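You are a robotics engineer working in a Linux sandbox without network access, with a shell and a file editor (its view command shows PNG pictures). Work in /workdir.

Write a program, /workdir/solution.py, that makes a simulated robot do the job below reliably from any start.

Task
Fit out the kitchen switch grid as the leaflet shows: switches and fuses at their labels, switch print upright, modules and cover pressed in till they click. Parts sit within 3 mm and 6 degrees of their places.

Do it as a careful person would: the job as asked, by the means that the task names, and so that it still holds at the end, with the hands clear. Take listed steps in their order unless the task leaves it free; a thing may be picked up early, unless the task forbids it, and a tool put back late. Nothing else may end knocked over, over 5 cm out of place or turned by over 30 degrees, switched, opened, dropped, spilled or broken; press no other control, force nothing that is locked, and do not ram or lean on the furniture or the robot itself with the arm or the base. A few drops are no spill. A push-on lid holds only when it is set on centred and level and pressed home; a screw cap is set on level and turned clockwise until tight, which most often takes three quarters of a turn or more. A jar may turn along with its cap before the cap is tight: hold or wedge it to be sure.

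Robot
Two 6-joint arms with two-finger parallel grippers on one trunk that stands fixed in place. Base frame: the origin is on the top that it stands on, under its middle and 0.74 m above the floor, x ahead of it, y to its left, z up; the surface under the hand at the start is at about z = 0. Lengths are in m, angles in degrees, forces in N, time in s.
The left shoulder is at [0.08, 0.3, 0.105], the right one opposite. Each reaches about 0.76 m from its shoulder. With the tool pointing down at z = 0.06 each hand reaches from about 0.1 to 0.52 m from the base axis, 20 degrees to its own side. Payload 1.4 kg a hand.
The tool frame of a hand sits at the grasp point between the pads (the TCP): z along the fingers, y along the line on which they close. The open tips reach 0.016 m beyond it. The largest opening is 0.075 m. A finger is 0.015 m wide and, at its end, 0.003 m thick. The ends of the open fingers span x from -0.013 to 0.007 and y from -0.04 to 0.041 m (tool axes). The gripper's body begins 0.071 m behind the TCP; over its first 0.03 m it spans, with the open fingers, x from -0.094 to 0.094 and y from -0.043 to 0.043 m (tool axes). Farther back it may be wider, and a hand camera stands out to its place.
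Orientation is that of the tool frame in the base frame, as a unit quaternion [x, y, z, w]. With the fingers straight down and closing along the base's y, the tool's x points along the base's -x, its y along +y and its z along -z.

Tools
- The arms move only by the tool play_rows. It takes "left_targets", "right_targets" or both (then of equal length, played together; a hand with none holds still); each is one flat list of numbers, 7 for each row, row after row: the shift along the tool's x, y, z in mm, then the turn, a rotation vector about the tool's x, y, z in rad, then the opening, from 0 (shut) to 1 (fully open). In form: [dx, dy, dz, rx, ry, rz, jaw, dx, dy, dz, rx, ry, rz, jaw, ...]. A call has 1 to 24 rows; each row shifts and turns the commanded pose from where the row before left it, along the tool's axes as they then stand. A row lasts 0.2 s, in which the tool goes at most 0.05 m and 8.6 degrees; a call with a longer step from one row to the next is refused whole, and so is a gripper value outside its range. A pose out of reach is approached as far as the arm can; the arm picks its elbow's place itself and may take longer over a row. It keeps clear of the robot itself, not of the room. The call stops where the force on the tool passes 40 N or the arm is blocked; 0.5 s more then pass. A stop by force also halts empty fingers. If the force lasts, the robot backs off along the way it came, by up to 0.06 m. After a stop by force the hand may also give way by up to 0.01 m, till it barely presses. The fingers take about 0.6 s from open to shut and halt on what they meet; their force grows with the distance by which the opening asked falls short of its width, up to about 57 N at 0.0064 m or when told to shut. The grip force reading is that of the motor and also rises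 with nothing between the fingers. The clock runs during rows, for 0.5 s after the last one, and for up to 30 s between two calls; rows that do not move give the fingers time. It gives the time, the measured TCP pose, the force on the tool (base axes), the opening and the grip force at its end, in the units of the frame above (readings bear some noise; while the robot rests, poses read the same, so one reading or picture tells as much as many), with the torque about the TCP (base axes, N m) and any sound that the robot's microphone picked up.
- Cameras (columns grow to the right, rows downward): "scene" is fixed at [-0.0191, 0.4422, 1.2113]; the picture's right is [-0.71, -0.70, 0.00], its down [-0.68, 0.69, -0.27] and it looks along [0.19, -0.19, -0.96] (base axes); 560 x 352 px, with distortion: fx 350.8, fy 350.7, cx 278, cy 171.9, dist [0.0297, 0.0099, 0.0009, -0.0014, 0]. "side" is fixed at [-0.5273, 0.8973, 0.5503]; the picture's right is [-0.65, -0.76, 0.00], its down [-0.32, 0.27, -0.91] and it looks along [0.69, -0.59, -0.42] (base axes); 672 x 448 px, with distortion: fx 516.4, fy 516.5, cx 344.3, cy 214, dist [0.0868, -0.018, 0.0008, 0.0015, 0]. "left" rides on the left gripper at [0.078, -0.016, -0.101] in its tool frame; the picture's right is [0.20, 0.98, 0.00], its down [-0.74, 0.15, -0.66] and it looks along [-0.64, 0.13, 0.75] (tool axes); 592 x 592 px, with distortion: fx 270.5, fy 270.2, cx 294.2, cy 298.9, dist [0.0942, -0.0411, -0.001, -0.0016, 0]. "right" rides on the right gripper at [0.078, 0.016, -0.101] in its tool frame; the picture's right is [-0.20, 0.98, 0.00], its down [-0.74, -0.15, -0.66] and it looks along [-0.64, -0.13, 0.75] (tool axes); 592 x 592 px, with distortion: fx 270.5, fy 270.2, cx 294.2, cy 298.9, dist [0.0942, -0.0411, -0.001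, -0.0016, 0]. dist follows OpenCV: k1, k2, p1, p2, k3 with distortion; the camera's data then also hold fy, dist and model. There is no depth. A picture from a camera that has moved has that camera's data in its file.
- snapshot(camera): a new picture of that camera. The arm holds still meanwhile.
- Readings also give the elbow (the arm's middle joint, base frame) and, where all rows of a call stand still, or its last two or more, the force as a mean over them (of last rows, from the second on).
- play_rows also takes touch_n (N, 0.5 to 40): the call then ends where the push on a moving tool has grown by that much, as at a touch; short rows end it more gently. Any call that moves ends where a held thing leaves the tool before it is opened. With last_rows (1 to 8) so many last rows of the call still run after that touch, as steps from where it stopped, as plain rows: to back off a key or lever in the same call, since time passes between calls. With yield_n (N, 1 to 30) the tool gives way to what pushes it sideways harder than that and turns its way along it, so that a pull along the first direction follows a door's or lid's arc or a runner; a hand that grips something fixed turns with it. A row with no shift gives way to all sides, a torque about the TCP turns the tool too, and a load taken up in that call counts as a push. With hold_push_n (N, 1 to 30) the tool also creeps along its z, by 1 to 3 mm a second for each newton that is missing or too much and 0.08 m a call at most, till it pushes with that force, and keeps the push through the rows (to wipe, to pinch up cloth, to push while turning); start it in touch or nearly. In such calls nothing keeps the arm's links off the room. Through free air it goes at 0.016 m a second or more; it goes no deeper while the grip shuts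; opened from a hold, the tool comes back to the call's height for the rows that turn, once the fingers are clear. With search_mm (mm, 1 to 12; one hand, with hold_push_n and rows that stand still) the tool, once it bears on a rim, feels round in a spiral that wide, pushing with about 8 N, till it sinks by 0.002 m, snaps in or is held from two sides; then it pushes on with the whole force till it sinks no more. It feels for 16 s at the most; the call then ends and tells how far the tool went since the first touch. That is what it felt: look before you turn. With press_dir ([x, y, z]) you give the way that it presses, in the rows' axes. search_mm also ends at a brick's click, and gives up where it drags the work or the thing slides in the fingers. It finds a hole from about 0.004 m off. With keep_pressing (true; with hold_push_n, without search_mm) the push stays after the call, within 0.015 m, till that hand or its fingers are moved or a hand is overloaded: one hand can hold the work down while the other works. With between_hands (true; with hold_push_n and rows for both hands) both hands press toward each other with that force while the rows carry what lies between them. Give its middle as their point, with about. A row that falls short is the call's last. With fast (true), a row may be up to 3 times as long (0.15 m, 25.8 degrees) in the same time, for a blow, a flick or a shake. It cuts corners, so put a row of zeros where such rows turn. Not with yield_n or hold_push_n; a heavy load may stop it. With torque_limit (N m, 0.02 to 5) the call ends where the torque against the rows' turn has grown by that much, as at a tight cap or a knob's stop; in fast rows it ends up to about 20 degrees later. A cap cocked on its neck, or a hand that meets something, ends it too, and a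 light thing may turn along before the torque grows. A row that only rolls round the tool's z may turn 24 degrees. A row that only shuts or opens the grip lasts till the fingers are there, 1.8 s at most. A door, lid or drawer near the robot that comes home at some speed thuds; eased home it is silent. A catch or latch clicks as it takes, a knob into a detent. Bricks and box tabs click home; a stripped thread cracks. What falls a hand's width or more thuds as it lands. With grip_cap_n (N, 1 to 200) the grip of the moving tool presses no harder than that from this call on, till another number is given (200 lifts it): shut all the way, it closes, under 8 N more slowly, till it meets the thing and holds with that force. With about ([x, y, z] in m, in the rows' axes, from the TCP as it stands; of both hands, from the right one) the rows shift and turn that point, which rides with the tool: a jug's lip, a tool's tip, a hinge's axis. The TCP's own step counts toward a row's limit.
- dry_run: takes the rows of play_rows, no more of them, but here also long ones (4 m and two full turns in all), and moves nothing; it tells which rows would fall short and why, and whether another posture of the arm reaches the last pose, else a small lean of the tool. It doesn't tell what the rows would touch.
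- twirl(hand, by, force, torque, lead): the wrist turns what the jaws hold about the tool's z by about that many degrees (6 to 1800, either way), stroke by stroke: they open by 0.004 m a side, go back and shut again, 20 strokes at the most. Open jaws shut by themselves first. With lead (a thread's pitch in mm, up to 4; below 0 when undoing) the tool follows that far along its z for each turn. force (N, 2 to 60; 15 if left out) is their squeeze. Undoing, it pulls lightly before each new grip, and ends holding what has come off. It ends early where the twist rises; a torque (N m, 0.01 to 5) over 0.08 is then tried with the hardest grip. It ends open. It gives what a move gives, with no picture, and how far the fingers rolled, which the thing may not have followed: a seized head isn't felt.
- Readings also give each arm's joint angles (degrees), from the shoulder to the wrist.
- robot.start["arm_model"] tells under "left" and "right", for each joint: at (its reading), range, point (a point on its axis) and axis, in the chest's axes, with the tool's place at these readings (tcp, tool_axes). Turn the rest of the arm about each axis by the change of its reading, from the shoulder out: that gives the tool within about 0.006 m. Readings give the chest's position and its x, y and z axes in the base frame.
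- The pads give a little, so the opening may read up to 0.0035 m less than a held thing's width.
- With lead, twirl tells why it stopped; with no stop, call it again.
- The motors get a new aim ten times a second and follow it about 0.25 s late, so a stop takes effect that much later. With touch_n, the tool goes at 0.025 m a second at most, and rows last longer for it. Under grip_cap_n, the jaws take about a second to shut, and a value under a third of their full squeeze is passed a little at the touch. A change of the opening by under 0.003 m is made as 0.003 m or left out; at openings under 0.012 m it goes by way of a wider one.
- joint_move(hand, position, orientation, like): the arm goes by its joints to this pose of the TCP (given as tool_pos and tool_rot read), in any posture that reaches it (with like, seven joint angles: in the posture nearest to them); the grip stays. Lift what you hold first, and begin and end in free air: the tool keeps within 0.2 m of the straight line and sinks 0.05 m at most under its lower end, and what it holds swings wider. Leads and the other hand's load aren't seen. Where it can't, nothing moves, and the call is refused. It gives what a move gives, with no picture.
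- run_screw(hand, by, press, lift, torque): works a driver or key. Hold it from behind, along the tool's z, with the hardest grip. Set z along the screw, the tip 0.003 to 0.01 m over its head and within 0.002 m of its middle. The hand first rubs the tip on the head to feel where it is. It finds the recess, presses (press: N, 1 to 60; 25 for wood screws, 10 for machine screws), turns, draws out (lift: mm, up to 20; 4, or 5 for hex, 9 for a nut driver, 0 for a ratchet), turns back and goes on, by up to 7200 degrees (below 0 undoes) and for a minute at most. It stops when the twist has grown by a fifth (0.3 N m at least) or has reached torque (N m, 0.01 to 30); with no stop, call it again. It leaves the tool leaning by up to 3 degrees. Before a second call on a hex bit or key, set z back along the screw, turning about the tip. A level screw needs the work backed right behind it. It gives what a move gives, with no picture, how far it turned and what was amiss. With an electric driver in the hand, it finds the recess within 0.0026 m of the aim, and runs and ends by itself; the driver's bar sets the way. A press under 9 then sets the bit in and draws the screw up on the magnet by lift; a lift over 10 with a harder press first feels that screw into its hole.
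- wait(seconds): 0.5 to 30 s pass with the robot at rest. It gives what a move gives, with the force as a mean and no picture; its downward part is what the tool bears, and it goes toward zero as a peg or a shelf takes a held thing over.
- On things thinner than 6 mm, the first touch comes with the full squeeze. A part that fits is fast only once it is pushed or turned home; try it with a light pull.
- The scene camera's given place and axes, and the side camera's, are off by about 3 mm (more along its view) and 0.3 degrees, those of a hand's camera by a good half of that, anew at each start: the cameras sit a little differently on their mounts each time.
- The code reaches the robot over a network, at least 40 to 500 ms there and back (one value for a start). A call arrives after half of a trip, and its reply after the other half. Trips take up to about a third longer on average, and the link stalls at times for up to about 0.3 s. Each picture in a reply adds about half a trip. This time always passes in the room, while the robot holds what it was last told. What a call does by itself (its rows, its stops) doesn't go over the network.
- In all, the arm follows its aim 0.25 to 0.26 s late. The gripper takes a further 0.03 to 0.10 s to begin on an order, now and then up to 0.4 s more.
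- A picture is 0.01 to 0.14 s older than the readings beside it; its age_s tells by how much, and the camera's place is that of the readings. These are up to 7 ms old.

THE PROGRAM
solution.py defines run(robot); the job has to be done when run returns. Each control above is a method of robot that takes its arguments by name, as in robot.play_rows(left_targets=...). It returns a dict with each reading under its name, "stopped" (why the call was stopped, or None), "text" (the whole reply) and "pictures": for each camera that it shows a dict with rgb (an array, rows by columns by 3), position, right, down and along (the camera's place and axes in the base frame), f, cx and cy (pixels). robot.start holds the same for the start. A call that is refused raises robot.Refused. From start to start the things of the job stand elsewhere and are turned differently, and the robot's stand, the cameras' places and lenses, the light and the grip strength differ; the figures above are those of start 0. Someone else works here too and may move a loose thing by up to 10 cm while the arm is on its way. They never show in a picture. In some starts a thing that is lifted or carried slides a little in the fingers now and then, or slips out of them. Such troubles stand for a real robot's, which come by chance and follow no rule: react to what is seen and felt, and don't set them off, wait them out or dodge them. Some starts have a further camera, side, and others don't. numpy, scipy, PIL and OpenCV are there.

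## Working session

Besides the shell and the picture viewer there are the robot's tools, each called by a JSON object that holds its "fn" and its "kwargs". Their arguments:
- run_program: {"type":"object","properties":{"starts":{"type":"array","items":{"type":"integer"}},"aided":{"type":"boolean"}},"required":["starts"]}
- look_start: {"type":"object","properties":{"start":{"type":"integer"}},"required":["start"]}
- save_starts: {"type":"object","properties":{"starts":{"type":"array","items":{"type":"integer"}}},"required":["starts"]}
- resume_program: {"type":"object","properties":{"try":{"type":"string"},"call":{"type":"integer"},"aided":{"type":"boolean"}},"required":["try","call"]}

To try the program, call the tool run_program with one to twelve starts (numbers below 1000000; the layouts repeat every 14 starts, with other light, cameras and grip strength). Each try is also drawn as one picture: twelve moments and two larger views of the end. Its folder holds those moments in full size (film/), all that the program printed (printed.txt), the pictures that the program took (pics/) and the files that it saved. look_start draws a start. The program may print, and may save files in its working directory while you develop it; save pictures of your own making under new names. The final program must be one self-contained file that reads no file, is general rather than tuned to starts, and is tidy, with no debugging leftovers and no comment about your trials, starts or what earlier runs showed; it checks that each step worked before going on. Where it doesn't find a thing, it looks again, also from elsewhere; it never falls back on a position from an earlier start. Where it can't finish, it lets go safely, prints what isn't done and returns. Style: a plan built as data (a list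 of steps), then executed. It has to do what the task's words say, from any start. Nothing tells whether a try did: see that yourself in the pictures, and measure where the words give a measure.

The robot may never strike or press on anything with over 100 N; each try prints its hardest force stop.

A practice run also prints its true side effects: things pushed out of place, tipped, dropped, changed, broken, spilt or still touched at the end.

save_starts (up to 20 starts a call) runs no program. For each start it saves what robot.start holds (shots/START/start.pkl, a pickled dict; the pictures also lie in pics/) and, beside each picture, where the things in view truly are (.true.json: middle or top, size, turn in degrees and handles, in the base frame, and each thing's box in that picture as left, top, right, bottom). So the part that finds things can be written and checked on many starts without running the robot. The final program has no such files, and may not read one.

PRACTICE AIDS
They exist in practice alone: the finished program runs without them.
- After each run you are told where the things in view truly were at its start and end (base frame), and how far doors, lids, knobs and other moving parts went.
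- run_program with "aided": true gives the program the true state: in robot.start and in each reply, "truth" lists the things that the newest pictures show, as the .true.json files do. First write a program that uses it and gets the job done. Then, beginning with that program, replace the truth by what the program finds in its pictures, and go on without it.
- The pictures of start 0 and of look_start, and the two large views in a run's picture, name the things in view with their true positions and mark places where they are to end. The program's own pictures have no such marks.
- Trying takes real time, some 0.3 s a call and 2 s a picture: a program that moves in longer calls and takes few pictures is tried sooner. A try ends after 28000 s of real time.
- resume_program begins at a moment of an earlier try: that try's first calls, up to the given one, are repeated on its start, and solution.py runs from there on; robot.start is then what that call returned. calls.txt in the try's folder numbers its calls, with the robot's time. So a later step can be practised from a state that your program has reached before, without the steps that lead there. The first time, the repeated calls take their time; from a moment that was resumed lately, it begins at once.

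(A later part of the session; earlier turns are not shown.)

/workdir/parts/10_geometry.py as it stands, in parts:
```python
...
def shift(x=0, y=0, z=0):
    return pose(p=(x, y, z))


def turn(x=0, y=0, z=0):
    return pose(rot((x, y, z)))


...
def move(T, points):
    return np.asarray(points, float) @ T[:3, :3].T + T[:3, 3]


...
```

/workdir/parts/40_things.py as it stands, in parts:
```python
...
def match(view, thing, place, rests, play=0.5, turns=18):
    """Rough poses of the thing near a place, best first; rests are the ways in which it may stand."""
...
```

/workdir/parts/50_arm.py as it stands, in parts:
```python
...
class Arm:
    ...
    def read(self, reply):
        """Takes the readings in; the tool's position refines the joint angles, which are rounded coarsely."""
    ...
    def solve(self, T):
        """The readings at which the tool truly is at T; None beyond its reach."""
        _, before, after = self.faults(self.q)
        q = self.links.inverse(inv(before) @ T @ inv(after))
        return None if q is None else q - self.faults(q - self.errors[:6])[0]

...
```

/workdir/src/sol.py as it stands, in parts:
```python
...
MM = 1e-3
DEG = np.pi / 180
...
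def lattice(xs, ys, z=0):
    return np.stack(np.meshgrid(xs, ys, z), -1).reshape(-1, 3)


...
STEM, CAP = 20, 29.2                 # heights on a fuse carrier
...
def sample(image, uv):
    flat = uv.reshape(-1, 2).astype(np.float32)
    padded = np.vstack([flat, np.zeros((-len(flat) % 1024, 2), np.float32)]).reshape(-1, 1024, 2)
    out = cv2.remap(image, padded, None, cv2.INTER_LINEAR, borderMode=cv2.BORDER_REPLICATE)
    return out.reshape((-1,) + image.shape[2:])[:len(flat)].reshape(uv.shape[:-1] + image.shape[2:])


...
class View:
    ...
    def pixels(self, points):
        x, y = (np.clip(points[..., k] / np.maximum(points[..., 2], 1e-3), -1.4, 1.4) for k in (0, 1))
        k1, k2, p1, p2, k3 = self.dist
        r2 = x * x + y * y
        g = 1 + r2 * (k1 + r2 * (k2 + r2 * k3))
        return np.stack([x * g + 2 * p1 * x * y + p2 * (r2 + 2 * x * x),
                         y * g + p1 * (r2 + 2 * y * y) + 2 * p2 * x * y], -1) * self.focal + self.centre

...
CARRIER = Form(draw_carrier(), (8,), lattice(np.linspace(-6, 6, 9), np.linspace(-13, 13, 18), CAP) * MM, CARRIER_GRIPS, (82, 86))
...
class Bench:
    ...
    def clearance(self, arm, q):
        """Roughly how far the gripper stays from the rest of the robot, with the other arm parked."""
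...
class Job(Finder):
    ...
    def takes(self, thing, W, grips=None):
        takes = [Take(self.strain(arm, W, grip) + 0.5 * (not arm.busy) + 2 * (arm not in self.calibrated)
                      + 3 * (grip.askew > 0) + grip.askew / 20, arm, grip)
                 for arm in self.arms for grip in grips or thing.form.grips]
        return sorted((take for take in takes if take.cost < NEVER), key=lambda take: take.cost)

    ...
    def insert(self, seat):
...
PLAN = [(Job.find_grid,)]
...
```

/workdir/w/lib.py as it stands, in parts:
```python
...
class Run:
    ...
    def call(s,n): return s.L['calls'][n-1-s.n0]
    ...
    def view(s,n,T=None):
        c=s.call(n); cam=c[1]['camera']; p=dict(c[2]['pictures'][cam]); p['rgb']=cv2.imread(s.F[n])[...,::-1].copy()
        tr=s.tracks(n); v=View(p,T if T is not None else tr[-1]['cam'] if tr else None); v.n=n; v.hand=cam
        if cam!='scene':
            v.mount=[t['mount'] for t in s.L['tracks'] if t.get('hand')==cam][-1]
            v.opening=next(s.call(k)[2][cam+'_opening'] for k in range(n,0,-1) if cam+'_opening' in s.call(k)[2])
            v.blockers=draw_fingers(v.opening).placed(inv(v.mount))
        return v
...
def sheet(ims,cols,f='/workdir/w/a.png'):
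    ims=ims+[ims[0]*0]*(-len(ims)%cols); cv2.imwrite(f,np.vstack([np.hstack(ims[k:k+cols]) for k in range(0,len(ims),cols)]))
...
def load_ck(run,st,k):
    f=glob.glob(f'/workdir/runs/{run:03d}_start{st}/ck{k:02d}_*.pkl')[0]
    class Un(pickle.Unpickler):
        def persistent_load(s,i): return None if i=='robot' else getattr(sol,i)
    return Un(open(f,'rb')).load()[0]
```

```bash
cd /workdir && sed -n '/=== step 13/,$p' runs/019_start1/log.txt | cut -c1-170 | head -40
```

```text
[417] === step 13 t 602.3 real 627
[417]   genuine 386 fuse carrier brown [ 0.2  -0.03] [ 0.22  0.25 -0.83  0.13  0.    0.73]
[417]   genuine 386 fuse carrier brown [ 0.21 -0.07] [ 0.38  0.44 -0.38  0.15  0.    0.43]
[419]   genuine 419 fuse carrier brown [ 0.13 -0.11] [ 0.26  0.4  -1.19  0.21  1.    0.5 ]
[419]   genuine 419 fuse carrier brown [ 0.38 -0.01] [ 0.32  0.28  0.07 -0.1   0.    0.09]
[419]   genuine 419 fuse carrier brown [ 0.16 -0.16] [ 0.28  0.51 -0.94  0.22  0.    0.89]
[419]   genuine 419 fuse carrier brown [ 0.25 -0.12] [ 0.36  0.42 -0.21  0.11  0.    0.23]
[419]   genuine 419 fuse carrier brown [ 0.21 -0.07] [ 0.38  0.4  -0.77  0.12  0.    0.9 ]
[419]   measure part 419 0.39 [ 0.58 -0.   -1.24 -0.04  0.1  -0.07] ('at', array([212.44, -69.48,   0.57]), np.float64(-61.3))
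[419] fuse carrier [ 0.21 -0.07  0.  ] -61.3356 ('left', np.float64(0.47700578027473106), 0)
[421]   measure part 421 0.39 [0.   0.81 0.42 0.11 0.14 2.38] ('at', array([213.07, -69.12,   0.9 ]), np.float64(-59.0))
[421] pick 0.0016 2.1528
[427] opening 0.0153 [-0.2  1.2 -0.3] [ 0.38 -0.   -0.47 -0.    0.04  0.  ]
[427] TROUBLE the jaws did not close on the fuse carrier
[431]   genuine 431 fuse carrier brown [ 0.14 -0.11] [ 0.26  0.44 -1.13  0.17  1.    0.8 ]
[431]   genuine 431 fuse carrier brown [ 0.2  -0.14] [ 0.31  0.39 -0.66  0.15  0.    0.83]
[431]   genuine 431 fuse carrier brown [ 0.22 -0.06] [ 0.34  0.4  -0.86  0.11  0.    0.94]
[431]   genuine 431 fuse carrier brown [ 0.17 -0.16] [ 0.27  0.55 -0.9   0.21  0.    0.83]
[431]   genuine 431 fuse carrier brown [ 0.26 -0.12] [ 0.36  0.39 -0.16  0.09  0.    0.19]
[431]   genuine 431 fuse carrier brown [ 0.36 -0.  ] [ 0.21  0.25 -1.29  0.09  1.    0.34]
[431]   measure part 431 0.32 [-0.08  0.02  0.14 -0.27 -0.19 -0.84] ('at', array([215.92, -62.37,  10.64]), np.float64(-60.5))
[431] fuse carrier [ 0.22 -0.06  0.01] -60.5118 ('left', np.float64(0.42352654207312335), 0)
[433]   measure part 433 0.34 [-0.73 -0.38 -0.24 -0.09 -0.08 -1.79] ('at', array([215.3 , -61.94,  10.44]), np.float64(-62.3))
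[433] pick 0.0015 2.0139
[438] opening 0.0154 [-0.2  1.4 -0.4] [-0.09 -0.   -1.89  0.   -0.3  -0.  ]
[438] TROUBLE the jaws did not close on the fuse carrier
[442]   genuine 442 fuse carrier brown [ 0.21 -0.14] [ 0.32  0.48 -0.46  0.14  0.    0.63]
[442]   genuine 442 fuse carrier brown [ 0.17 -0.16] [ 0.27  0.5  -0.68  0.16  0.    0.77]
[442]   genuine 442 fuse carrier brown [ 0.22 -0.06] [ 0.37  0.37 -0.82  0.09  0.    0.98]
[442]   genuine 442 fuse carrier brown [ 0.15 -0.1 ] [ 0.3   0.34 -1.14  0.13  0.    1.07]
[442]   genuine 442 fuse carrier brown [ 0.25 -0.11] [ 0.3   0.3  -0.93  0.2   1.    0.65]
[442]   measure part 442 0.37 [-0.15 -0.01  0.14 -0.12 -0.08 -0.51] ('at', array([223.95, -60.85,   9.07]), np.float64(-61.8))
[442] fuse carrier [ 0.22 -0.06  0.01] -61.8298 ('left', np.float64(0.442725663364853), 0)
[444]   measure part 444 0.39 [-1.56 -0.28  1.43 -0.1   0.05 -1.59] ('at', array([223.09, -59.68,  10.2 ]), np.float64(-63.4))
[444] pick 0.0012 1.7522
[450] opening 0.0158 [-0.7  0.   1.4] [-0.18 -0.    1.6   0.   -0.07  0.  ]
[450] TROUBLE the jaws did not close on the fuse carrier
[454]   genuine 454 fuse carrier brown [ 0.15 -0.1 ] [ 0.3   0.41 -1.12  0.16  1.    0.66]
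[454]   genuine 454 fuse carrier brown [ 0.21 -0.14] [ 0.3   0.5  -0.58  0.13  0.    0.68]
[454]   genuine 454 fuse carrier brown [ 0.23 -0.06] [ 0.42  0.46 -0.73  0.1   0.    0.93]
```

```bash
cd /workdir && python w/ov.py 19:1 419,421,433 3 2.6 170,130,400,380
```

```text
(no output)
```

View /workdir/w/a.png

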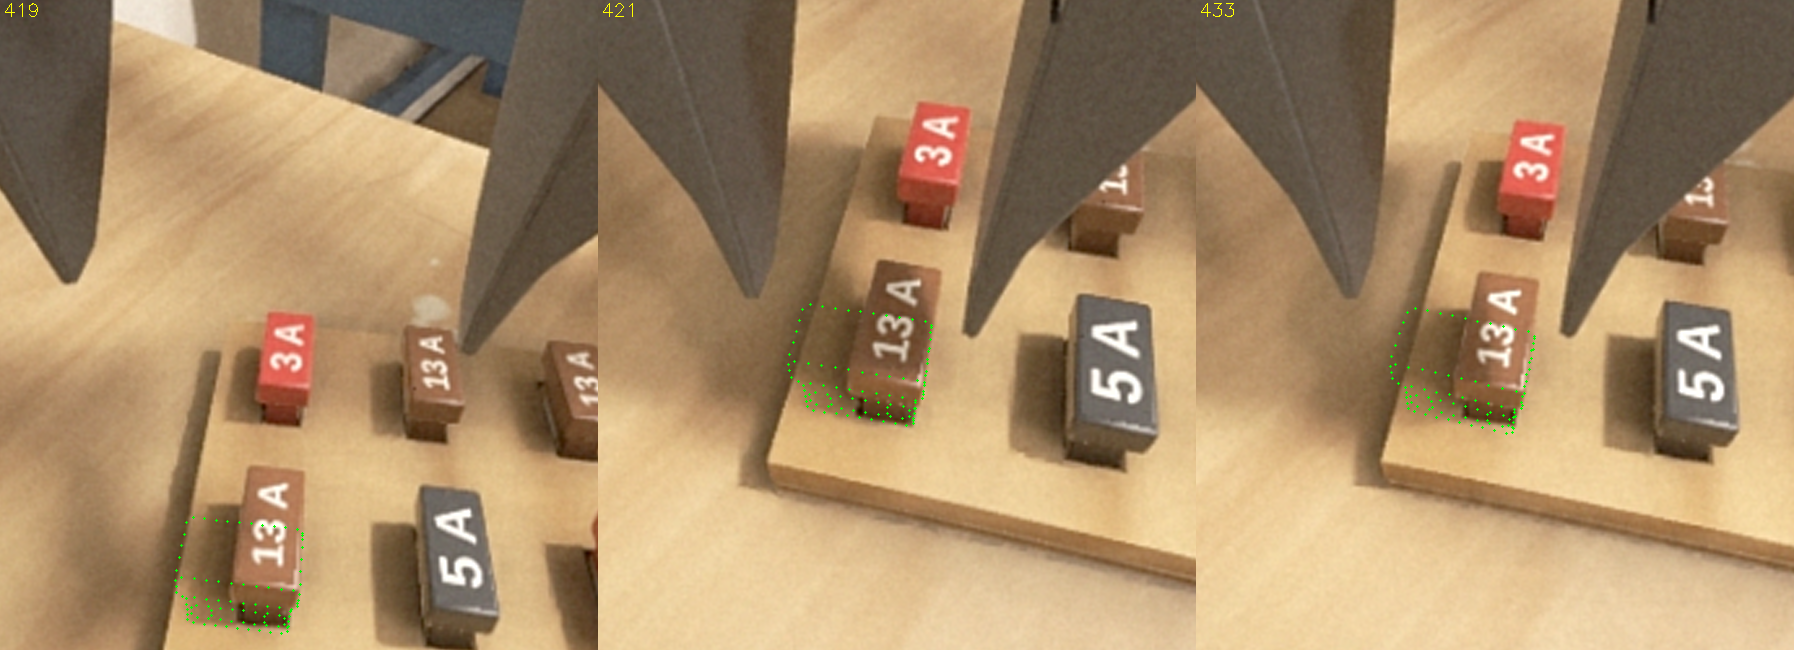

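```bash
cd /workdir/w && cat > t43.py <<'EOF'
from lib import *
ims=[]; n=len(CARRIER.shape.points); P={}
for run,st in ((19,12),(17,0),(18,0),(19,2)):
    R=Run(run,st)
    for t in R.L['tracks']:
        if t['npts']==n and t.get('grid') is False and t['score']>0.5:
            v=R.view(t['n']); 
            g=lattice(np.arange(-16,16.01,.125),np.arange(8,-8.01,-.125),CAP)
            g=np.c_[-g[:,1],g[:,0],g[:,2]]
            im=sample(v.rgb.astype(np.float32),v.pixels(move(t['T'],g*MM))).reshape(129,257,3)
            im=np.clip(im*255/np.percentile(im,99),0,255).astype(np.uint8)[...,::-1].copy()
            P[len(ims)]=im.copy()
            cv2.putText(im,f"{len(ims)} {t['score']:.2f}",(3,12),0,.4,(0,255,255),1); ims.append(im)
pickle.dump(P,open('prints.pkl','wb'))
sheet(ims[:36],6); print(len(ims))
EOF
python t43.py
```

```text
16
```

View /workdir/w/a.png

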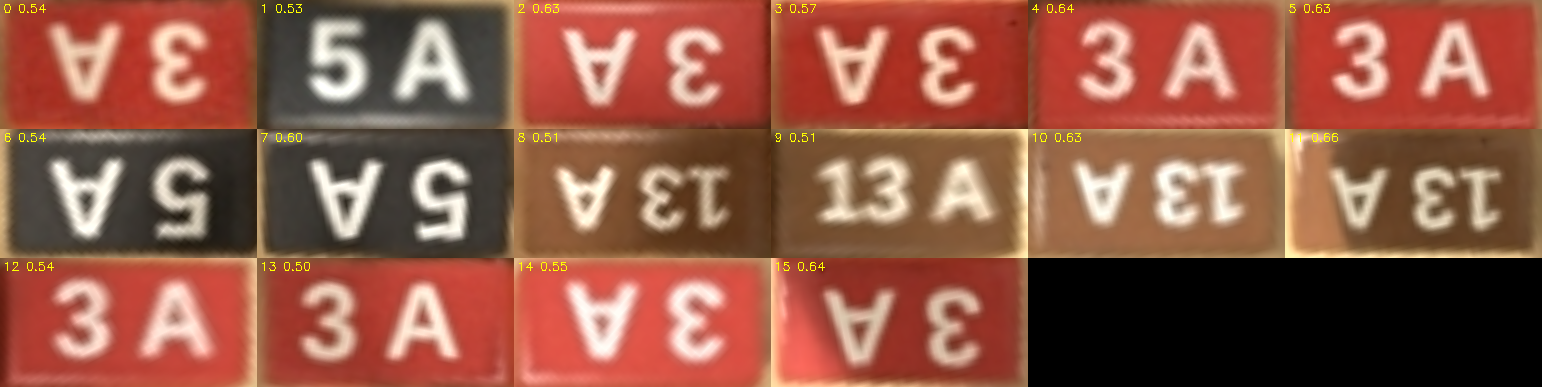

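```bash
cd /workdir && sed -n '/=== step 2 /,/=== step 3 /p' runs/019_start12/log.txt | grep -vE "genuine|measure grid|in hand" | cut -c1-150 | awk 'NR<48 || NR>240' | head -90
```

```text
[45] === step 2 t 95.5 real 92
[48]   measure part 48 0.48 [ 0.    0.09 -0.15 -0.16  0.18 -0.15] ('at', array([175.13, 489.48,  -0.73]), np.float64(-96.1))
[48] hob switch [ 0.18  0.49 -0.  ] -96.1241 ('left', np.float64(5.576638165649683e-05), 0)
[50]   measure part 50 0.5 [-0.62 -0.16  0.41 -0.16  1.03  0.52] ('at', array([175.09, 489.88,  -0.62]), np.float64(-95.6))
[50] pick 0.0013 1.0092
[54] opening 0.033 [0.4 1.9 2.4] [-0.67 -0.    0.15 -0.   -0.14  0.  ]
[58] miss [ 0.08 -0.08 17.02 -0.14 -0.04  0.02]
[61] miss [ 3.88 -1.    1.74 -0.3  -3.36 -0.13]
[65] miss [ 4.64 -0.68  1.33 -0.47 -7.9  -0.35]
[73] miss [ 4.65 -0.71  1.09 -0.13 -2.55  0.12]
[81] miss [ 4.2  -0.78  0.29 -0.23 -0.3  -0.07]
[89] miss [ 3.8  -0.98 -0.15 -0.4  -0.52  0.11]
[97]     [ 3.63  0.65 20.02  0.49 -0.78 -0.3 ] [ 1.2 -1.9 12.4] 1
[97]     [ 3.63  0.65 20.02  0.49 -0.78 -0.3 ] [ 1.2 -1.9 12.4] 0
[99] miss [ 6.89 -2.89  4.1  -0.25 -3.51  0.01]
[107] miss [ 5.42 -1.31 -0.49 -0.07 -0.58  0.06]
[115] miss [ 6.59 -1.05  0.96 -0.28 -2.81 -0.13]
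[123] miss [ 5.6  -0.46 -0.26 -0.12 -0.45  0.06]
[131] miss [ 6.65 -0.18  0.95 -0.01 -2.67 -0.29]
[139] miss [ 5.8   0.37 -0.02  0.3  -1.3  -0.19]
[147]     [ 6.46  0.27 20.07  0.56 -1.68 -0.2 ] [-0.5 -5.  13.5] 1
[147]     [ 6.46  0.27 20.07  0.56 -1.68 -0.2 ] [-0.5 -5.  13.5] 0
[149] miss [ 5.72 -1.44  3.75 -0.02 -1.98  0.06]
[157] miss [ 5.12 -0.37  0.48  0.02 -1.45 -0.1 ]
[165] miss [ 3.99 -0.22 -0.77  0.25  0.05 -0.26]
[173] miss [ 5.67 -0.13  1.17  0.08 -2.79 -0.16]
[181] miss [ 4.36  0.04 -0.45  0.19 -0.37 -0.06]
[189] miss [ 4.75 -0.58  0.04 -0.34 -1.29 -0.14]
[197]     [ 5.38  0.29 20.19  0.29 -1.11 -0.3 ] [ 0.1 -0.7 12.6] 1
[197]     [ 5.38  0.29 20.19  0.29 -1.11 -0.3 ] [ 0.1 -0.7 12.6] 0
[199] miss [ 7.31 -0.8   2.95 -0.   -1.21  0.27]
[207] miss [ 6.94 -1.08  0.03 -0.16 -1.21 -0.28]
[215] miss [ 7.61 -0.91  0.82 -0.19 -2.79  0.02]
[223] miss [ 6.43 -1.07 -0.53 -0.47 -0.2  -0.04]
[231] miss [ 7.6  -0.84  0.89 -0.17 -2.72 -0.3 ]
[239] miss [ 7.31 -0.45  0.51 -0.09 -1.8  -0.09]
[247]     [ 8.17 -0.28 21.08  0.92 -2.01 -0.37] [ 0.4 -5.3 15.6] 1
[247]     [ 8.17 -0.28 21.08  0.92 -2.01 -0.37] [ 0.4 -5.3 15.6] 0
[249] miss [ 6.19 -2.83  2.88  0.28 -2.49 -0.03]
[257] miss [ 5.41 -0.72 -0.43  0.38 -0.67 -0.55]
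[265] miss [ 5.76 -0.22 -0.    0.31 -1.8  -0.16]
[273] miss [ 5.81 -0.09  0.03  0.15 -1.66 -0.16]
[281] miss [ 6.32  0.01  0.58  0.13 -1.89 -0.24]
[289] miss [ 5.71  0.02 -0.16 -0.13 -0.99 -0.22]
[297]     [ 6.1  -0.66 20.2   0.69 -2.04 -0.24] [ 1.  -3.7 14.5] 1
[297]     [ 6.1  -0.66 20.2   0.69 -2.04 -0.24] [ 1.  -3.7 14.5] 0
[299] miss [ 8.12  0.25  5.24  0.15 -4.37 -0.28]
```

```bash
cd /workdir && sed -n '/=== step 2 /,/=== step 3 /p' runs/019_start12/log.txt | grep -E "in hand|measure grid" | cut -c1-120 | head -8; sed -n '/=== step 2 /,/=== step 3 /p' runs/019_start12/log.txt | tail -32 | grep -v "measure grid"| cut -c1-120;  python w/ov.py 19:12 58,61,65,89 4 1.9 180,130,410,400
```

```text
[56] in hand 0.46 [-0.81 -0.04 -0.55 -0.43 -0.98  0.28] 0.033
[58] in hand 0.44 [ 0.37 -0.14 -0.45  0.1   0.21 -0.07] 0.033
[58]   measure grid 58 0.66 [ 0.35  0.16 -0.4   0.04 -0.04 -0.02] 
[61] in hand 0.44 [ 2.04  0.07 -2.1  -0.2   3.31  0.12] 0.033
[61]   measure grid 61 0.67 [ 0.12  0.22 -0.4   0.04 -0.01  0.  ] 
[65] in hand 0.43 [ 0.87  0.17 -1.04 -0.46  8.07  0.09] 0.033
[65]   measure grid 65 0.67 [ 0.12  0.06 -0.06  0.04 -0.01  0.01] 
[73] in hand 0.43 [ 0.9   0.05 -0.71 -0.19  1.91 -0.12] 0.033
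[493] miss [-0.3   0.94  1.    0.36  0.35 -0.21]
[501]     [ 0.96 -0.14 11.22  0.04 -0.21 -0.04] [1.6 0.8 8.7] 1
[502]     [ 0.86  0.37  9.05  0.25 -0.17 -0.13] [ 0.7  0.6 14.1] 1
[503]     press 10 [302.87 333.98  73.79] [-1.3  1.1 20.5] 0
[504]     press 15 [300.98 333.63  69.91] [ 0.4  1.7 24. ] 0
[505]     press 20 [300.78 333.59  69.49] [ 0.1  2.8 28.2] 0
[506]     press 25 [300.84 333.77  69.23] [ 0.3  3.3 33.6] 0
[507]     press 27.5 [300.74 333.75  69.12] [-1.1  1.6 33.9] 0
[508]     press 30.0 [300.64 333.73  68.93] [ 0.9  1.5 37.8] 0
[509] STOPPED stopped in row 2 (left hand): the force on the tool passed its limit at 42 N (the readings are from after 
[509]     [ 0.85  0.04  8.02  0.83 -0.03 -0.2 ] [-0.4  0.6  3.7] 0
[511] in hand 0.52 [ 1.61 -0.07 -1.17 -0.09 -8.49 -0.02] 0.033
[511] miss [ -1.14  -0.08 -11.72  -1.55   7.99   0.19]
[519] in hand 0.4 [-0.15 -0.03  0.07  0.22 -0.65  0.1 ] 0.033
[519] miss [-0.79 -1.11 -0.06 -0.17  0.6   0.01]
[526] in hand 0.43 [ 0.06  0.06 -0.11 -0.03 -0.25 -0.04] 0.033
[526] miss [-0.23 -0.64 -0.17 -0.22  0.27 -0.01]
[531] in hand 0.44 [-0.05  0.    0.05 -0.15 -0.19 -0.04] 0.033
[531] miss [ 0.24 -0.45  0.14 -0.21  0.05  0.05]
[532]     [ 0.03  0.24 11.07  0.44  0.27 -0.05] [0.6 2.1 6.6] 1
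[533]     [-0.14  0.76  4.66  0.78  0.38 -0.14] [ 0.1  2.1 10.4] 1
[534]     press 10 [302.86 338.66  64.66] [-0.8  1.4 14.9] 0
[535]     press 15 [302.91 338.97  63.18] [-0.4  2.9 20.6] 1
[536]     [ 0.41  0.14 -0.67  0.8   0.29 -0.35] [0.6 1.7 8.9] 1
[539] seated 0.47 [ 0.31 -0.38  2.73  0.87  1.49 -0.  ]
[539] errors [ 0.28  0.04  0.16 -1.04  0.18  1.42  0.   -0.02 -0.06  0.21  0.38  0.    0.85  3.1  -3.52 -0.12 -0.47  0. 
[539] === step 3 t 686.2 real 759
```

View /workdir/w/a.png

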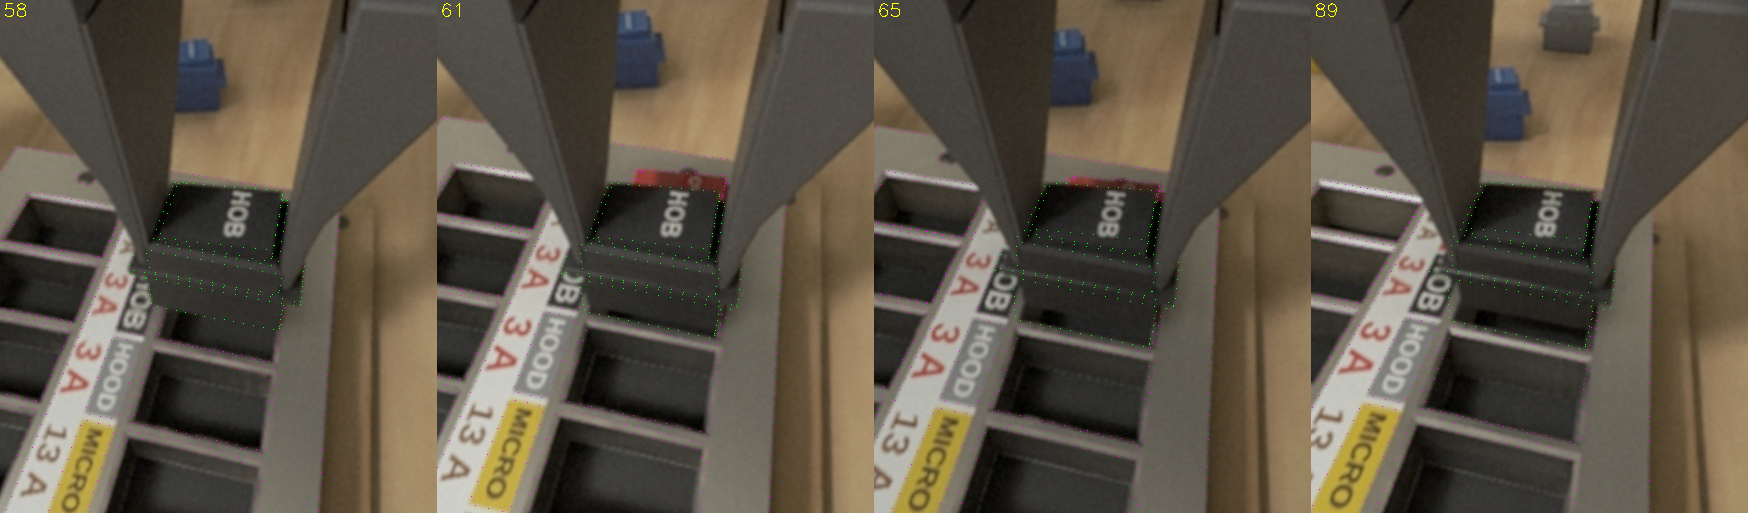

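```bash
cd /workdir && sed -n '/=== step 10 /,/=== step 11 /p' runs/019_start2/log.txt | grep -vE "genuine|measure grid" | cut -c1-130 | awk 'NR>2' | head -50; sed -n '/=== step 12 /,/TROUBLE/p' runs/019_start2/log.txt | grep -E "genuine|part|fuse" | cut -c1-130 | head -20; sed -n '/=== step 16 /,/TROUBLE/p' runs/019_start2/log.txt | grep -E "genuine|part|fuse" | cut -c1-130 | awk '$7<-0.1' | head -12
```

```text
[344] fuse module [0.16 0.02 0.  ] -100.473 ('left', np.float64(1.057934353559716), 0)
[346]   measure part 346 0.63 [ 0.58 -0.21 -0.25  0.09 -0.62  0.01] ('at', array([161.32,  16.14,   1.05]), np.float64(-100.5))
[346] pick 0.0028 1.2236
[350] opening 0.0329 [-1.2  1.5  1.3] [ 0.81  0.    0.21  0.    0.29 -0.  ]
[352] in hand 0.62 [ 0.23 -0.12 -0.95 -0.11 -0.74 -0.17] 0.0329
[354] in hand 0.66 [ 0.07 -0.1  -0.06  0.19  0.21  0.1 ] 0.0329
[354] miss [-1.09  1.92 17.77  0.01  0.05  0.24]
[358] in hand 0.61 [ 0.3  -0.01 -0.23 -0.02  1.16 -0.04] 0.0329
[358] miss [-0.79  0.36 -0.42 -0.05  1.26  0.07]
[364] in hand 0.64 [-0.22  0.03  0.08 -0.06 -1.19 -0.03] 0.0329
[364] miss [ 1.8   0.74  0.03  0.   -1.02 -0.13]
[367] in hand 0.56 [-0.12 -0.02 -0.24  0.05 -1.82 -0.01] 0.0329
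[367] miss [ 1.88  0.41 -0.59 -0.18 -1.78  0.07]
[375] in hand 0.6 [ 0.28  0.01 -0.11 -0.01  1.43 -0.03] 0.0329
[375] miss [-1.33 -0.04 -0.94  0.13  1.68  0.05]
[380] in hand 0.51 [-0.44  0.04  0.18 -0.19 -2.01 -0.08] 0.0329
[380] miss [ 1.69 -0.46 -0.35 -0.03 -2.12  0.02]
[384]     [ 0.94  0.64 13.17  0.17 -0.18 -0.02] [-1.1 -1.1  4.3] 9
[385]     [ 0.9   0.68  7.3   0.31 -0.32 -0.02] [-0.6 -0.8  9.2] 9
[386]     press 10 [228.   189.19  71.1 ] [-2.3  0.1 16.4] 0
[387]     press 15 [227.98 189.15  70.7 ] [ 0.4 -0.5 21.3] 0
[388]     press 20 [227.09 189.66  69.01] [ 0.9 -0.1 24.9] 0
[389]     press 25 [226.34 190.35  66.48] [-1.   0.8 28.6] 0
[390]     press 30 [226.09 190.35  65.25] [ 0.4  0.  30. ] 0
[391]     press 32.5 [225.95 190.21  64.87] [-1.5  1.2 33.1] 0
[392]     press 35.0 [225.9  190.19  64.38] [-1.   1.  33.7] 0
[393]     press 37.5 [225.88 190.05  64.14] [-0.6  1.  35.9] 0
[394]     press 40.0 [225.8  189.74  63.27] [-1.1  1.4 37. ] 0
[395] STOPPED stopped in row 2 (left hand): the force on the tool passed its limit at 40 N (the readings are from after the stop);
[395]     [ 1.25 -0.69  2.55  0.27 -0.69  0.04] [0.7 0.2 7.7] 0
[397] in hand 0.42 [ 1.07 -0.04 -0.72  0.03  3.5  -0.1 ] 0.0329
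[397] miss [ -1.02   0.02 -20.19   0.06   2.89   0.1 ]
[405] in hand 0.63 [-0.86 -0.03  0.71  0.22 -2.    0.1 ] 0.0329
[405] miss [ 1.61 -1.2   0.32 -0.6  -1.87 -0.13]
[413] in hand 0.61 [ 0.26  0.   -0.1  -0.06  1.54 -0.  ] 0.0329
[413] miss [-0.87  0.25 -0.18  0.45  1.46  0.11]
[418] in hand 0.58 [ 0.11 -0.02 -0.14  0.1   0.21 -0.04] 0.0329
[418] miss [-0.39  0.14 -0.17 -0.46  0.14 -0.09]
[419]     [-0.27 -0.23  7.53  0.11 -0.15  0.1 ] [ 1.2 -0.1  4.9] 9
[420]     [-0.16 -0.58  4.55  0.17 -0.19  0.09] [ 0.7 -0.5 13.3] 9
[421]     press 10 [227.22 190.18  68.72] [ 0.2  0.7 18.7] 0
[422]     press 15 [227.28 190.23  67.43] [ 1.2  0.1 22.9] 0
[423]     press 20 [226.41 190.95  64.79] [-0.6  0.8 24.4] 0
[424]     press 25 [225.51 191.4   61.47] [-0.2  1.9 28.2] 1
[425]     [-0.23 -0.27  0.1   0.6   0.22  0.09] [-1.1  0.8  6.4] 1
[428] seated 0.68 [ 0.07 -0.1   0.47  0.31 -0.42  0.02]
[428] errors [ 0.3  -0.24 -0.47  2.08  0.79 -0.55  0.    0.09  0.1   0.24  0.45  0.    6.43 -1.81 -4.69 -0.27 -0.92  0.   -0.17 -0
[428] === step 11 t 594.8 real 600
[492]   genuine 492 fuse module white [ 0.35 -0.07] [ 0.23  0.34 -0.68  0.05  0.    1.14]
[492]   genuine 492 fuse module white [ 0.36 -0.15] [ 0.21  0.43 -0.39  0.03  0.    0.72]
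[492]   genuine 492 fuse module white [ 0.46 -0.15] [ 0.21  0.38 -0.29  0.04  0.    0.66]
[497]   genuine 497 fuse module white [ 0.49 -0.55] [ 0.27  0.31 -0.2  -0.09  0.    0.14]
[507]   genuine 507 fuse module white [ 0.36 -0.13] [ 0.22  0.61  0.11 -0.12  0.    0.13]
[507]   genuine 507 fuse module white [ 0.47 -0.15] [ 0.24  0.2  -0.45  0.05  0.    0.68]
[507]   genuine 507 fuse module white [0.37 0.03] [ 0.33  0.66  0.35 -0.16  0.    0.01]
[507]   genuine 507 fuse module white [ 0.48 -0.06] [ 0.21  0.37 -0.03 -0.02  0.    0.35]
[507]   genuine 507 fuse module white [0.46 0.03] [ 0.27  0.6   0.01 -0.12  0.    0.24]
[509]   genuine 509 fuse module white [0.35 0.02] [ 0.24  0.58 -0.66  0.    0.    1.01]
[509]   genuine 509 fuse module white [ 0.48 -0.07] [ 0.21  0.5  -0.05 -0.02  0.    0.36]
[509]   genuine 509 fuse module white [0.53 0.34] [ 0.24  0.11 -0.5  -0.08  0.    0.2 ]
[512]   genuine 512 fuse module white [ 0.46 -0.15] [ 0.27  0.69 -0.06 -0.08  0.    0.06]
[512]   genuine 512 fuse module white [ 0.35 -0.14] [ 0.26  0.55 -0.61  0.01  0.    0.53]
[512]   genuine 512 fuse module white [ 0.35 -0.04] [ 0.24  0.57 -0.91  0.06  0.    1.12]
[512]   genuine 512 fuse module white [ 0.5  -0.45] [ 0.21  0.26 -0.05 -0.07  0.    0.16]
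[512]   genuine 512 fuse module white [ 0.35 -0.09] [ 0.23  0.5  -0.84  0.07  0.    1.06]
[520]   genuine 520 fuse module white [0.33 0.3 ] [ 0.23  0.63 -0.36 -0.01  0.    0.28]
[520]   genuine 520 fuse module white [0.3  0.09] [ 0.21  0.32  0.05 -0.17  0.    0.05]
[520]   genuine 520 fuse module white [ 0.12 -0.06] [ 0.51  0.62  0.51 -0.21  1.    0.02]
```

```bash
cd /workdir && sed -n '/=== step 2 /,/TROUBLE/p' runs/019_start3/log.txt | grep -vE "measure grid" | cut -c1-130 | uniq -c | head -30; python - <<'EOF'
import sys; sys.path.insert(0,'/workdir/w')
from lib import *
R=Run(19,3)
for n in (90,113): print(R.call(n)[0],R.call(n)[2]['text'][:420])
EOF
```

```text
      1 [65] === step 2 t 123.6 real 121
      1 [65]   genuine 35 hob switch black [ 0.42 -0.14] [ 0.42  0.97 -0.9  -0.12  1.    1.07]
      1 [65]   genuine 35 hob switch black [ 0.28 -0.29] [ 0.4   0.58 -0.3  -0.15  1.    0.83]
      1 [65]   genuine 33 hob switch black [ 0.41 -0.13] [ 0.22  0.31 -0.94 -0.08  0.    1.04]
      1 [65]   genuine 33 hob switch black [ 0.1  -0.06] [ 0.44  0.36 -0.79 -0.12  1.    1.11]
      1 [65]   genuine 33 hob switch black [ 0.13 -0.05] [ 0.24  0.14 -0.57 -0.09  0.    0.82]
      1 [65]   genuine 30 hob switch black [0.12 0.18] [ 0.56  0.62 -0.93 -0.17  0.    1.11]
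      1 [65]   genuine 30 hob switch black [0.34 0.17] [ 0.29  0.44 -0.75 -0.16  0.    0.53]
      1 [65]   genuine 30 hob switch black [0.35 0.2 ] [ 0.27  0.52 -0.65 -0.17  0.    0.6 ]
      1 [67]   genuine 67 hob switch black [0.12 0.18] [ 0.51  0.88 -0.67 -0.18  0.    0.89]
      1 [67]   genuine 67 hob switch black [0.36 0.27] [ 0.25  0.21 -1.33  0.06  0.    0.98]
      1 [67]   genuine 67 hob switch black [0.36 0.28] [ 0.24  0.31 -0.82  0.03  0.    0.52]
      1 [67]   genuine 67 hob switch black [0.42 0.26] [ 0.23  0.26 -0.89  0.01  0.    0.49]
      1 [67]   measure part 67 0.5 [-0.12 -0.01  0.19 -0.17 -0.22  0.  ] ('at', array([122.08, 180.9 ,   0.82]), np.float64(-132.2))
      1 [68] refused left 0 0.0344 -0.0069
      1 [69] refused left 10 0.0344 -0.0037
      1 [70] refused left 20 0.0344 -0.0011
      1 [71] refused left 30 0.0344 0.0009
      1 [74] refused right 20 0.0344 -0.0016
      1 [75] refused right 30 0.0344 0.0009
      1 [75] hob switch [0.12 0.18 0.  ] -132.2003 None
      1 [80] refused left 0 0.0344 -0.0069
      1 [83] relay 5.462 left 10 [0.44 0.08 0.  ] -90.0
      1 [88]   measure part 88 0.58 [ 1.21 -0.13 -0.6   0.2  -0.9   0.82] ('at', array([121.28, 180.43,   0.47]), np.float64(-131.4))
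      1 [88] pick 0.0015 0.9574
      1 [90] TROUBLE the arm fell short
play_rows t: 157.4
left_tool_pos: [0.1165, 0.1805, 0.0511]
left_tool_rot: [0.9, 0.42, -0.101, 0.059]
left_contact_force: [1.6, 0.1, 0.3]
left_wrist_torque: [0.04, 0.03, 0.03]
left_opening: 0.0431
left_finger_force: 0.1
left_joint angles: [67.0, -34.4, 0.0, 144.2, 63.0, 78.6, -62.2]
left_elbow: [0.009, 0.4189, 0.3228]
left hand out of reach, approached as far as the arm can: row 2 (row 2: the arm would meet the robot's body; sh
play_rows t: 188.1
left_tool_pos: [0.1167, 0.1725, 0.0841]
left_tool_rot: [-0.417, 0.908, -0.029, -0.007]
left_contact_force: [-0.3, 0.2, 0.3]
left_wrist_torque: [0.04, -0.01, 0.01]
left_opening: 0.0431
left_finger_force: 0.1
left_joint angles: [45.3, -36.6, 0.0, 139.1, 74.6, 88.1, 94.7]
left_elbow: [-0.037, 0.3979, 0.3171]
left hand out of reach, approached as far as the arm can: row 20 (row 20: the arm would meet the robot's
```

```bash
cd /workdir && python - <<'EOF'
import re,glob
for f in sorted(glob.glob('runs/019*/log.txt'))+glob.glob('runs/015*4/log.txt'):
    print(f); t=open(f).read()
    for blk in t.split('=== step')[2:14]:
        out=[]; z0=None
        for l in blk.split('\n'):
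            m=re.match(r'\[\d+\]     \[(.*?)\] \[(.*?)\]',l)
            if m: a=list(map(float,m[1].split())); F=list(map(float,m[2].split())); out.append(f"({a[0]:.1f},{a[1]:.1f},{a[2]:.1f};{F[2]:.0f})")
            m=re.match(r'\[\d+\]     press (\S+) \[(.*?)\] \[(.*?)\]',l)
            if m:
                z=float(m[2].split()[2]); z0=z0 or z; out.append(f"{z-z0:.1f}/{float(m[3].split()[2]):.0f}")
        print(' ',blk[:3],' '.join(out)[:170])
EOF
```

```text
runs/019_start1/log.txt
   1  (-1.2,0.5,12.9;5) (-1.2,0.3,6.5;5) 0.0/13 -0.2/20 -4.8/20 (-1.0,-0.2,-0.4;3)
   2  (-1.1,0.5,12.5;6) (-1.3,0.6,6.0;5) 0.0/15 -3.8/16 -5.6/21 (-1.7,0.3,-0.5;4)
   3  (-1.1,0.1,12.7;6) (-1.2,0.3,6.8;4) 0.0/13 -0.4/18 -4.7/21 (-1.5,0.5,-0.3;4)
   4  (-1.1,0.4,11.5;5) (-0.9,0.2,5.4;6) 0.0/12 -3.0/17 (-1.0,-0.1,-0.8;4)
   5  (-1.3,-0.0,11.8;5) (-1.3,0.1,6.0;5) 0.0/13 -4.5/13 (-1.1,-0.4,-0.8;1)
   6  (-1.1,-0.2,11.7;5) (-1.1,-0.1,6.0;5) 0.0/15 -3.8/15 -6.3/21 (-1.0,-0.3,-0.8;1)
   7  (0.6,-0.8,10.6;5) (0.9,-0.5,5.2;8) 0.0/15 -1.6/19 -4.7/20 (0.8,-0.6,-0.2;5)
   8  (0.2,0.0,11.8;2) (0.1,-0.1,5.6;8) 0.0/16 -2.2/18 -3.5/22 -7.5/24 (0.2,-0.4,-0.5;5)
   9  (0.5,-0.2,11.4;2) (0.4,-0.3,5.5;8) 0.0/16 -1.5/17 -4.3/22 (0.3,-0.5,0.2;4)
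   10 (0.2,-0.2,11.4;5) (0.0,-0.3,5.2;10) 0.0/16 -1.9/20 -3.1/23 -5.7/24 -7.7/29 (-0.2,-0.8,0.0;3)
   11 (0.5,0.0,10.8;3) (0.1,-0.5,4.5;8) 0.0/15 -1.8/19 -4.7/21 (0.5,-0.7,-0.3;6)
   12 (-0.2,0.0,10.0;4) (-0.3,-0.1,4.5;10) 0.0/17 -1.6/19 -4.6/22 (0.1,-1.0,-0.3;3)
runs/019_start12/log.txt
   1  (0.8,0.3,12.0;4) (1.1,0.5,5.4;6) 0.0/14 -2.2/17 -6.2/19 (1.1,0.3,-1.3;2)
   2  (3.6,0.7,20.0;12) (3.6,0.7,20.0;12) (6.5,0.3,20.1;14) (6.5,0.3,20.1;14) (5.4,0.3,20.2;13) (5.4,0.3,20.2;13) (8.2,-0.3,21.1;16) (8.2,-0.3,21.1;16) (6.1,-0.7,20.2;14) (6.1,
   3  (-0.5,0.8,13.1;4) (-0.6,1.6,6.2;6) 0.0/13 -4.7/18 (-0.9,0.1,-0.2;-1)
   4  (-0.5,0.8,12.7;5) (-0.4,1.4,6.8;5) 0.0/14 -3.4/17 -6.0/22 (-0.1,0.6,-0.3;2)
   5  (2.1,0.7,11.9;4) (2.2,0.9,6.0;5) 0.0/12 -0.3/19 -4.6/21 (2.1,0.0,-1.4;1)
   6  (-0.8,0.8,11.7;4) (-0.8,1.0,5.5;6) 0.0/13 -3.2/13 (-0.9,0.9,-0.9;1)
   7  (0.4,-0.7,11.2;4) (0.8,-0.8,5.8;7) 0.0/15 -1.7/20 -4.8/23 (0.2,-0.2,0.4;3)
   8  (0.2,-0.7,10.8;4) (0.4,-0.6,5.5;8) 0.0/18 -1.4/20 -3.7/22 -6.8/24 (0.4,-0.5,0.2;5)
   9  (-0.1,-1.3,11.1;3) (0.1,-1.1,4.7;10) 0.0/17 -2.8/19 -4.4/22 (0.2,-1.1,0.2;5)
   10 (0.5,-0.6,10.4;6) (0.2,-1.0,5.0;11) 0.0/19 -1.6/21 -3.5/24 -6.2/27 (-0.2,-0.5,-0.1;6)
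   11 (0.6,-1.2,10.4;4) (-0.1,-0.8,5.2;8) 0.0/14 -3.3/15 (0.4,-0.3,0.1;2)
   12 (-0.3,-0.3,11.3;4) (-0.2,-0.2,5.0;8) 0.0/17 -1.9/20 -4.2/23 -4.9/26 -7.4/28 (-0.3,-0.1,-0.4;4)
runs/019_start2/log.txt
   1  (-1.1,0.5,12.5;7) (-1.1,0.6,6.4;9) 0.0/15 -4.0/15 -6.0/20 (-1.4,0.4,-0.1;3)
   2  (-0.9,0.7,13.0;4) (-0.9,0.7,7.2;6) 0.0/14 -3.4/16 -6.3/21 (-1.3,0.5,0.2;4)
   3  (-0.5,0.1,13.0;5) (-1.4,1.1,6.2;5) 0.0/13 -3.6/17 (-0.9,0.4,0.1;2)
   4  (-0.8,0.7,13.1;6) (-0.8,0.8,7.2;6) 0.0/15 -1.6/19 -5.0/22 -6.8/26 -11.1/27 (-0.8,0.6,-0.3;2)
   5  (-0.4,0.3,13.4;5) (-0.4,0.4,5.8;7) 0.0/13 -0.8/18 -5.8/20 (-0.5,0.2,-0.1;2)
   6  (1.7,0.7,11.6;6) (1.9,0.6,6.1;6) 0.0/12 -0.7/17 -4.7/19 (1.4,0.6,-0.7;2)
   7  (0.2,0.2,11.3;4) (0.1,-0.0,5.9;8) 0.0/15 -1.7/19 -4.2/21 -6.3/23 (0.1,-0.1,0.0;2)
   8  (-0.8,-1.0,10.6;4) (-0.9,-0.4,5.0;8) 0.0/15 -2.3/18 -3.7/21 -7.3/23 (-0.8,-0.5,-0.4;2)
   9  (-0.8,-0.2,11.0;4) (-0.7,-0.5,5.5;8) 0.0/16 -1.3/20 -3.9/23 (-1.1,-0.4,0.3;5)
   10 (0.9,0.6,13.2;4) (0.9,0.7,7.3;9) 0.0/16 -0.4/21 -2.1/25 -4.6/29 -5.8/30 -6.2/33 -6.7/34 -7.0/36 -7.8/37 (1.2,-0.7,2.5;8) (-0.3,-0.2,7.5;5) (-0.2,-0.6,4.5;13) -2.4/19 -3.7
   11 (0.5,0.1,11.7;4) (0.3,-0.2,6.0;7) 0.0/13 -0.6/17 -2.0/20 -4.7/24 -8.5/27 (0.2,-0.5,-0.8;3)
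   12 (-0.9,-0.3,11.3;4) (-1.0,-0.5,5.7;7) 0.0/13 -2.4/16 -4.1/21 (-0.8,-0.1,-0.2;4)
runs/019_start3/log.txt
   1  (1.6,1.2,12.6;3) (2.1,1.0,7.6;5) 0.0/12 -2.9/15 -6.6/18 (1.9,0.5,-1.0;1)
   2  
runs/015_start4/log.txt
   1  (-1.5,-0.1,11.4;5) (-1.4,0.4,5.8;5) 0.0/12 -4.3/14 (-1.1,-0.1,-0.2;2)
   2  (-1.3,1.2,11.6;4) (-1.2,1.1,5.2;6) 0.0/14 -0.7/17 -4.9/19 (-0.5,0.2,-0.7;2)
   3  (-1.3,0.5,12.2;4) (-1.2,0.6,6.6;6) 0.0/13 -3.6/14 (-1.6,-0.0,-0.2;1)
   4  (-0.3,0.7,12.2;4) (-1.2,0.3,7.3;5) 0.0/13 -3.6/14 -5.7/19 (-0.6,0.2,-0.5;2)
   5  (-1.1,0.8,12.0;4) (-1.2,0.8,7.0;4) 0.0/13 -4.0/15 -5.5/20 (-0.8,0.3,-0.8;2)
   6  (-1.1,0.3,12.0;4) (-0.8,0.4,5.4;5) 0.0/14 -0.8/18 -5.2/19 (-1.1,-0.4,-1.3;0)
   7  (0.6,-0.7,11.3;3) (0.7,-0.2,6.0;5) 0.0/13 -1.7/17 -4.3/18 (0.7,0.4,0.0;2)
   8  (0.8,-0.4,10.6;4) (0.4,-0.1,5.9;8) 0.0/14 -1.4/18 -4.2/22 (0.1,0.6,-0.0;3)
   9  (0.3,-0.4,10.0;4) (0.4,-0.2,5.3;8) 0.0/16 -1.3/20 -4.3/22 (0.0,-0.3,0.5;6)
   10 (0.6,-0.6,9.8;5) (0.3,-0.3,4.7;9) 0.0/16 -1.8/19 -3.7/23 -6.9/25 (0.2,0.2,-0.3;7)
   11 (0.7,-0.7,9.3;3) (0.7,-0.5,4.0;8) 0.0/14 -1.5/18 -3.9/21 (-0.1,-0.0,-0.5;6)
   12 (0.6,-0.9,10.6;4) (0.6,-0.4,5.6;7) 0.0/14 -1.7/18 -3.8/21 -6.3/22 -8.2/25 (0.8,0.1,-0.8;0)
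```

```bash
cd /workdir/w && cat > t44.py <<'EOF'
from lib import *
R=Run(19,3)
print(R.call(90)[2]['text'][330:800])
for n in range(68,84):
    c=R.call(n)
    if c[0]=='dry_run': print(n,c[2]['text'][:230])
job=load_ck(19,3,2); W=shift(.1213,.1804,0)@turn(z=-131.4*DEG); th=PLAN[2][1]
for t in job.takes(th,W)[:24]:
    T=W@t.grip.pose; q=t.arm.solve(T); print(round(t.cost,2),t.arm.hand,t.grip.lean,t.grip.width,t.grip.askew,round(job.clearance(t.arm,q),4),q/DEG)
EOF
python t44.py
```

```text
h, approached as far as the arm can: row 2 (row 2: the arm would meet the robot's body; short by 0.006 m and 0.0 degrees)
right_tool_pos: [0.4194, -0.3945, 0.2986]
right_tool_rot: [0.109, 0.858, -0.068, 0.497]
right_contact_force: [0.0, 0.6, 0.7]
right_wrist_torque: [-0.01, 0.05, -0.02]
right_opening: 0.075
right_finger_force: 0.1
right_joint angles: [-14.5, -15.0, 0.0, 96.3, 38.4, 90.5, -0.3]
right_elbow: [0.013, -0.2878, 0.36]
left joints allow a turn about the to
68 left hand would fall short: row 15 (row 15: the arm would meet the robot's body; short by 0.034 m and 0.0 degrees; no clear posture reaches the last pose from here)
69 left hand would fall short: row 16 (row 16: the arm would meet the robot's body; short by 0.033 m and 0.0 degrees; no clear posture reaches the last pose from here)
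70 left hand would fall short: row 19 (row 19: the arm would meet the robot's body; short by 0.034 m and 0.0 degrees; no clear posture reaches the last pose from here)
71 left hand would fall short: row 20, 21 (row 20: the arm would meet the robot's body; short by 0.009 m and 0.0 degrees; no clear posture reaches the last pose from here)
74 right hand would fall short: row 22 (row 22: the arm would meet the robot's body; short by 0.023 m and 0.0 degrees; no clear posture reaches the last pose from here)
75 right hand would fall short: row 22 (row 22: the arm would meet the robot's body; short by 0.027 m and 0.0 degrees; no clear posture reaches the last pose from here)
76 every row is in reach
77 every row is in reach
78 every row is in reach
79 every row is in reach
80 left hand would fall short: row 21 (row 21: the arm would meet the robot's body; short by 0.006 m and 0.0 degrees; no clear posture reaches the last pose from here; it does with the tool turned by [10.0, 11.0, -1.0] degrees about 
81 every row is in reach
82 every row is in reach
83 every row is in reach
0.48 left -20 0.0234 0 0.0254 [-54.71  -0.49  40.61 -22.43  -5.94  13.9 ]
1.07 left -30 0.0234 0 0.0298 [-53.41   9.97  35.39 -17.54  -7.34  11.69]
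1.4 left -10 0.0234 0 0.0072 [-56.6  -11.41  45.97 -26.91  -4.06  16.47]
2.56 left 10 0.0344 0 -0.0044 [-68.55 -33.51  55.44 -28.93 -10.26 -60.83]
2.68 left 20 0.0344 0 -0.002 [-55.49 -36.77  56.81 -27.39 -20.81 -73.39]
2.73 left 0 0.0234 0 -0.0073 [-59.23 -22.46  51.14 -30.89  -1.46  19.44]
2.73 left 0 0.0344 0 -0.0073 [-79.09 -27.02  53.57 -28.97  -1.28 -50.7 ]
2.78 left 0 0.0344 0 -0.0078 [-46.69 -35.7   57.76 -24.33  -1.45  96.91]
2.84 left -10 0.0344 0 -0.0072 [-32.43 -34.2   59.4  -25.61 -11.36  82.49]
2.95 left -20 0.0344 0 -0.0047 [-19.58 -28.19  60.38 -26.13 -19.97  68.44]
3.04 left -10 0.0344 0 -0.0092 [-87.09 -18.65  50.87 -27.41   5.77 -42.31]
3.08 left 30 0.0344 0 -0.0001 [-41.14 -35.54  57.64 -23.95 -31.47 -88.74]
3.23 left -30 0.0344 0 -0.0016 [ -9.79 -18.71  60.64 -26.38 -26.59  56.01]
3.53 left -20 0.042 1 0.0287 [-54.43   0.55  39.56 -22.39  -5.85  13.63]
3.53 left -20 0.042 1 0.0336 [-54.04   2.02  38.04 -22.31  -5.72  13.27]
3.59 left -20 0.0344 0 -0.0111 [-93.17  -8.98  47.69 -25.06  11.1  -35.01]
3.75 left -10 0.042 1 0.0142 [-55.73  -8.68  43.75 -27.37  -3.92  15.61]
3.86 left 10 0.0344 0 -0.0065 [-60.8  -32.89  55.19 -21.4    8.06 111.23]
4.05 left 0 0.042 21 0.0238 [-52.85 -21.7   50.74 -31.19  -1.49  33.06]
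4.1 left 0 0.042 21 0.0195 [-54.14 -23.26  51.66 -30.57  -1.48  34.35]
4.12 left -40 0.0344 0 -0.0024 [ -2.87  -6.99  60.09 -26.46 -31.48  45.17]
4.12 left -30 0.042 1 0.0344 [-53.18  10.92  34.22 -17.3   -7.23  11.49]
4.12 left -30 0.042 1 0.041 [-52.86  12.28  32.52 -16.92  -7.07  11.21]
4.17 left -10 0.042 21 0.0256 [-49.11 -12.74  47.05 -27.38  -6.12  28.85]
```

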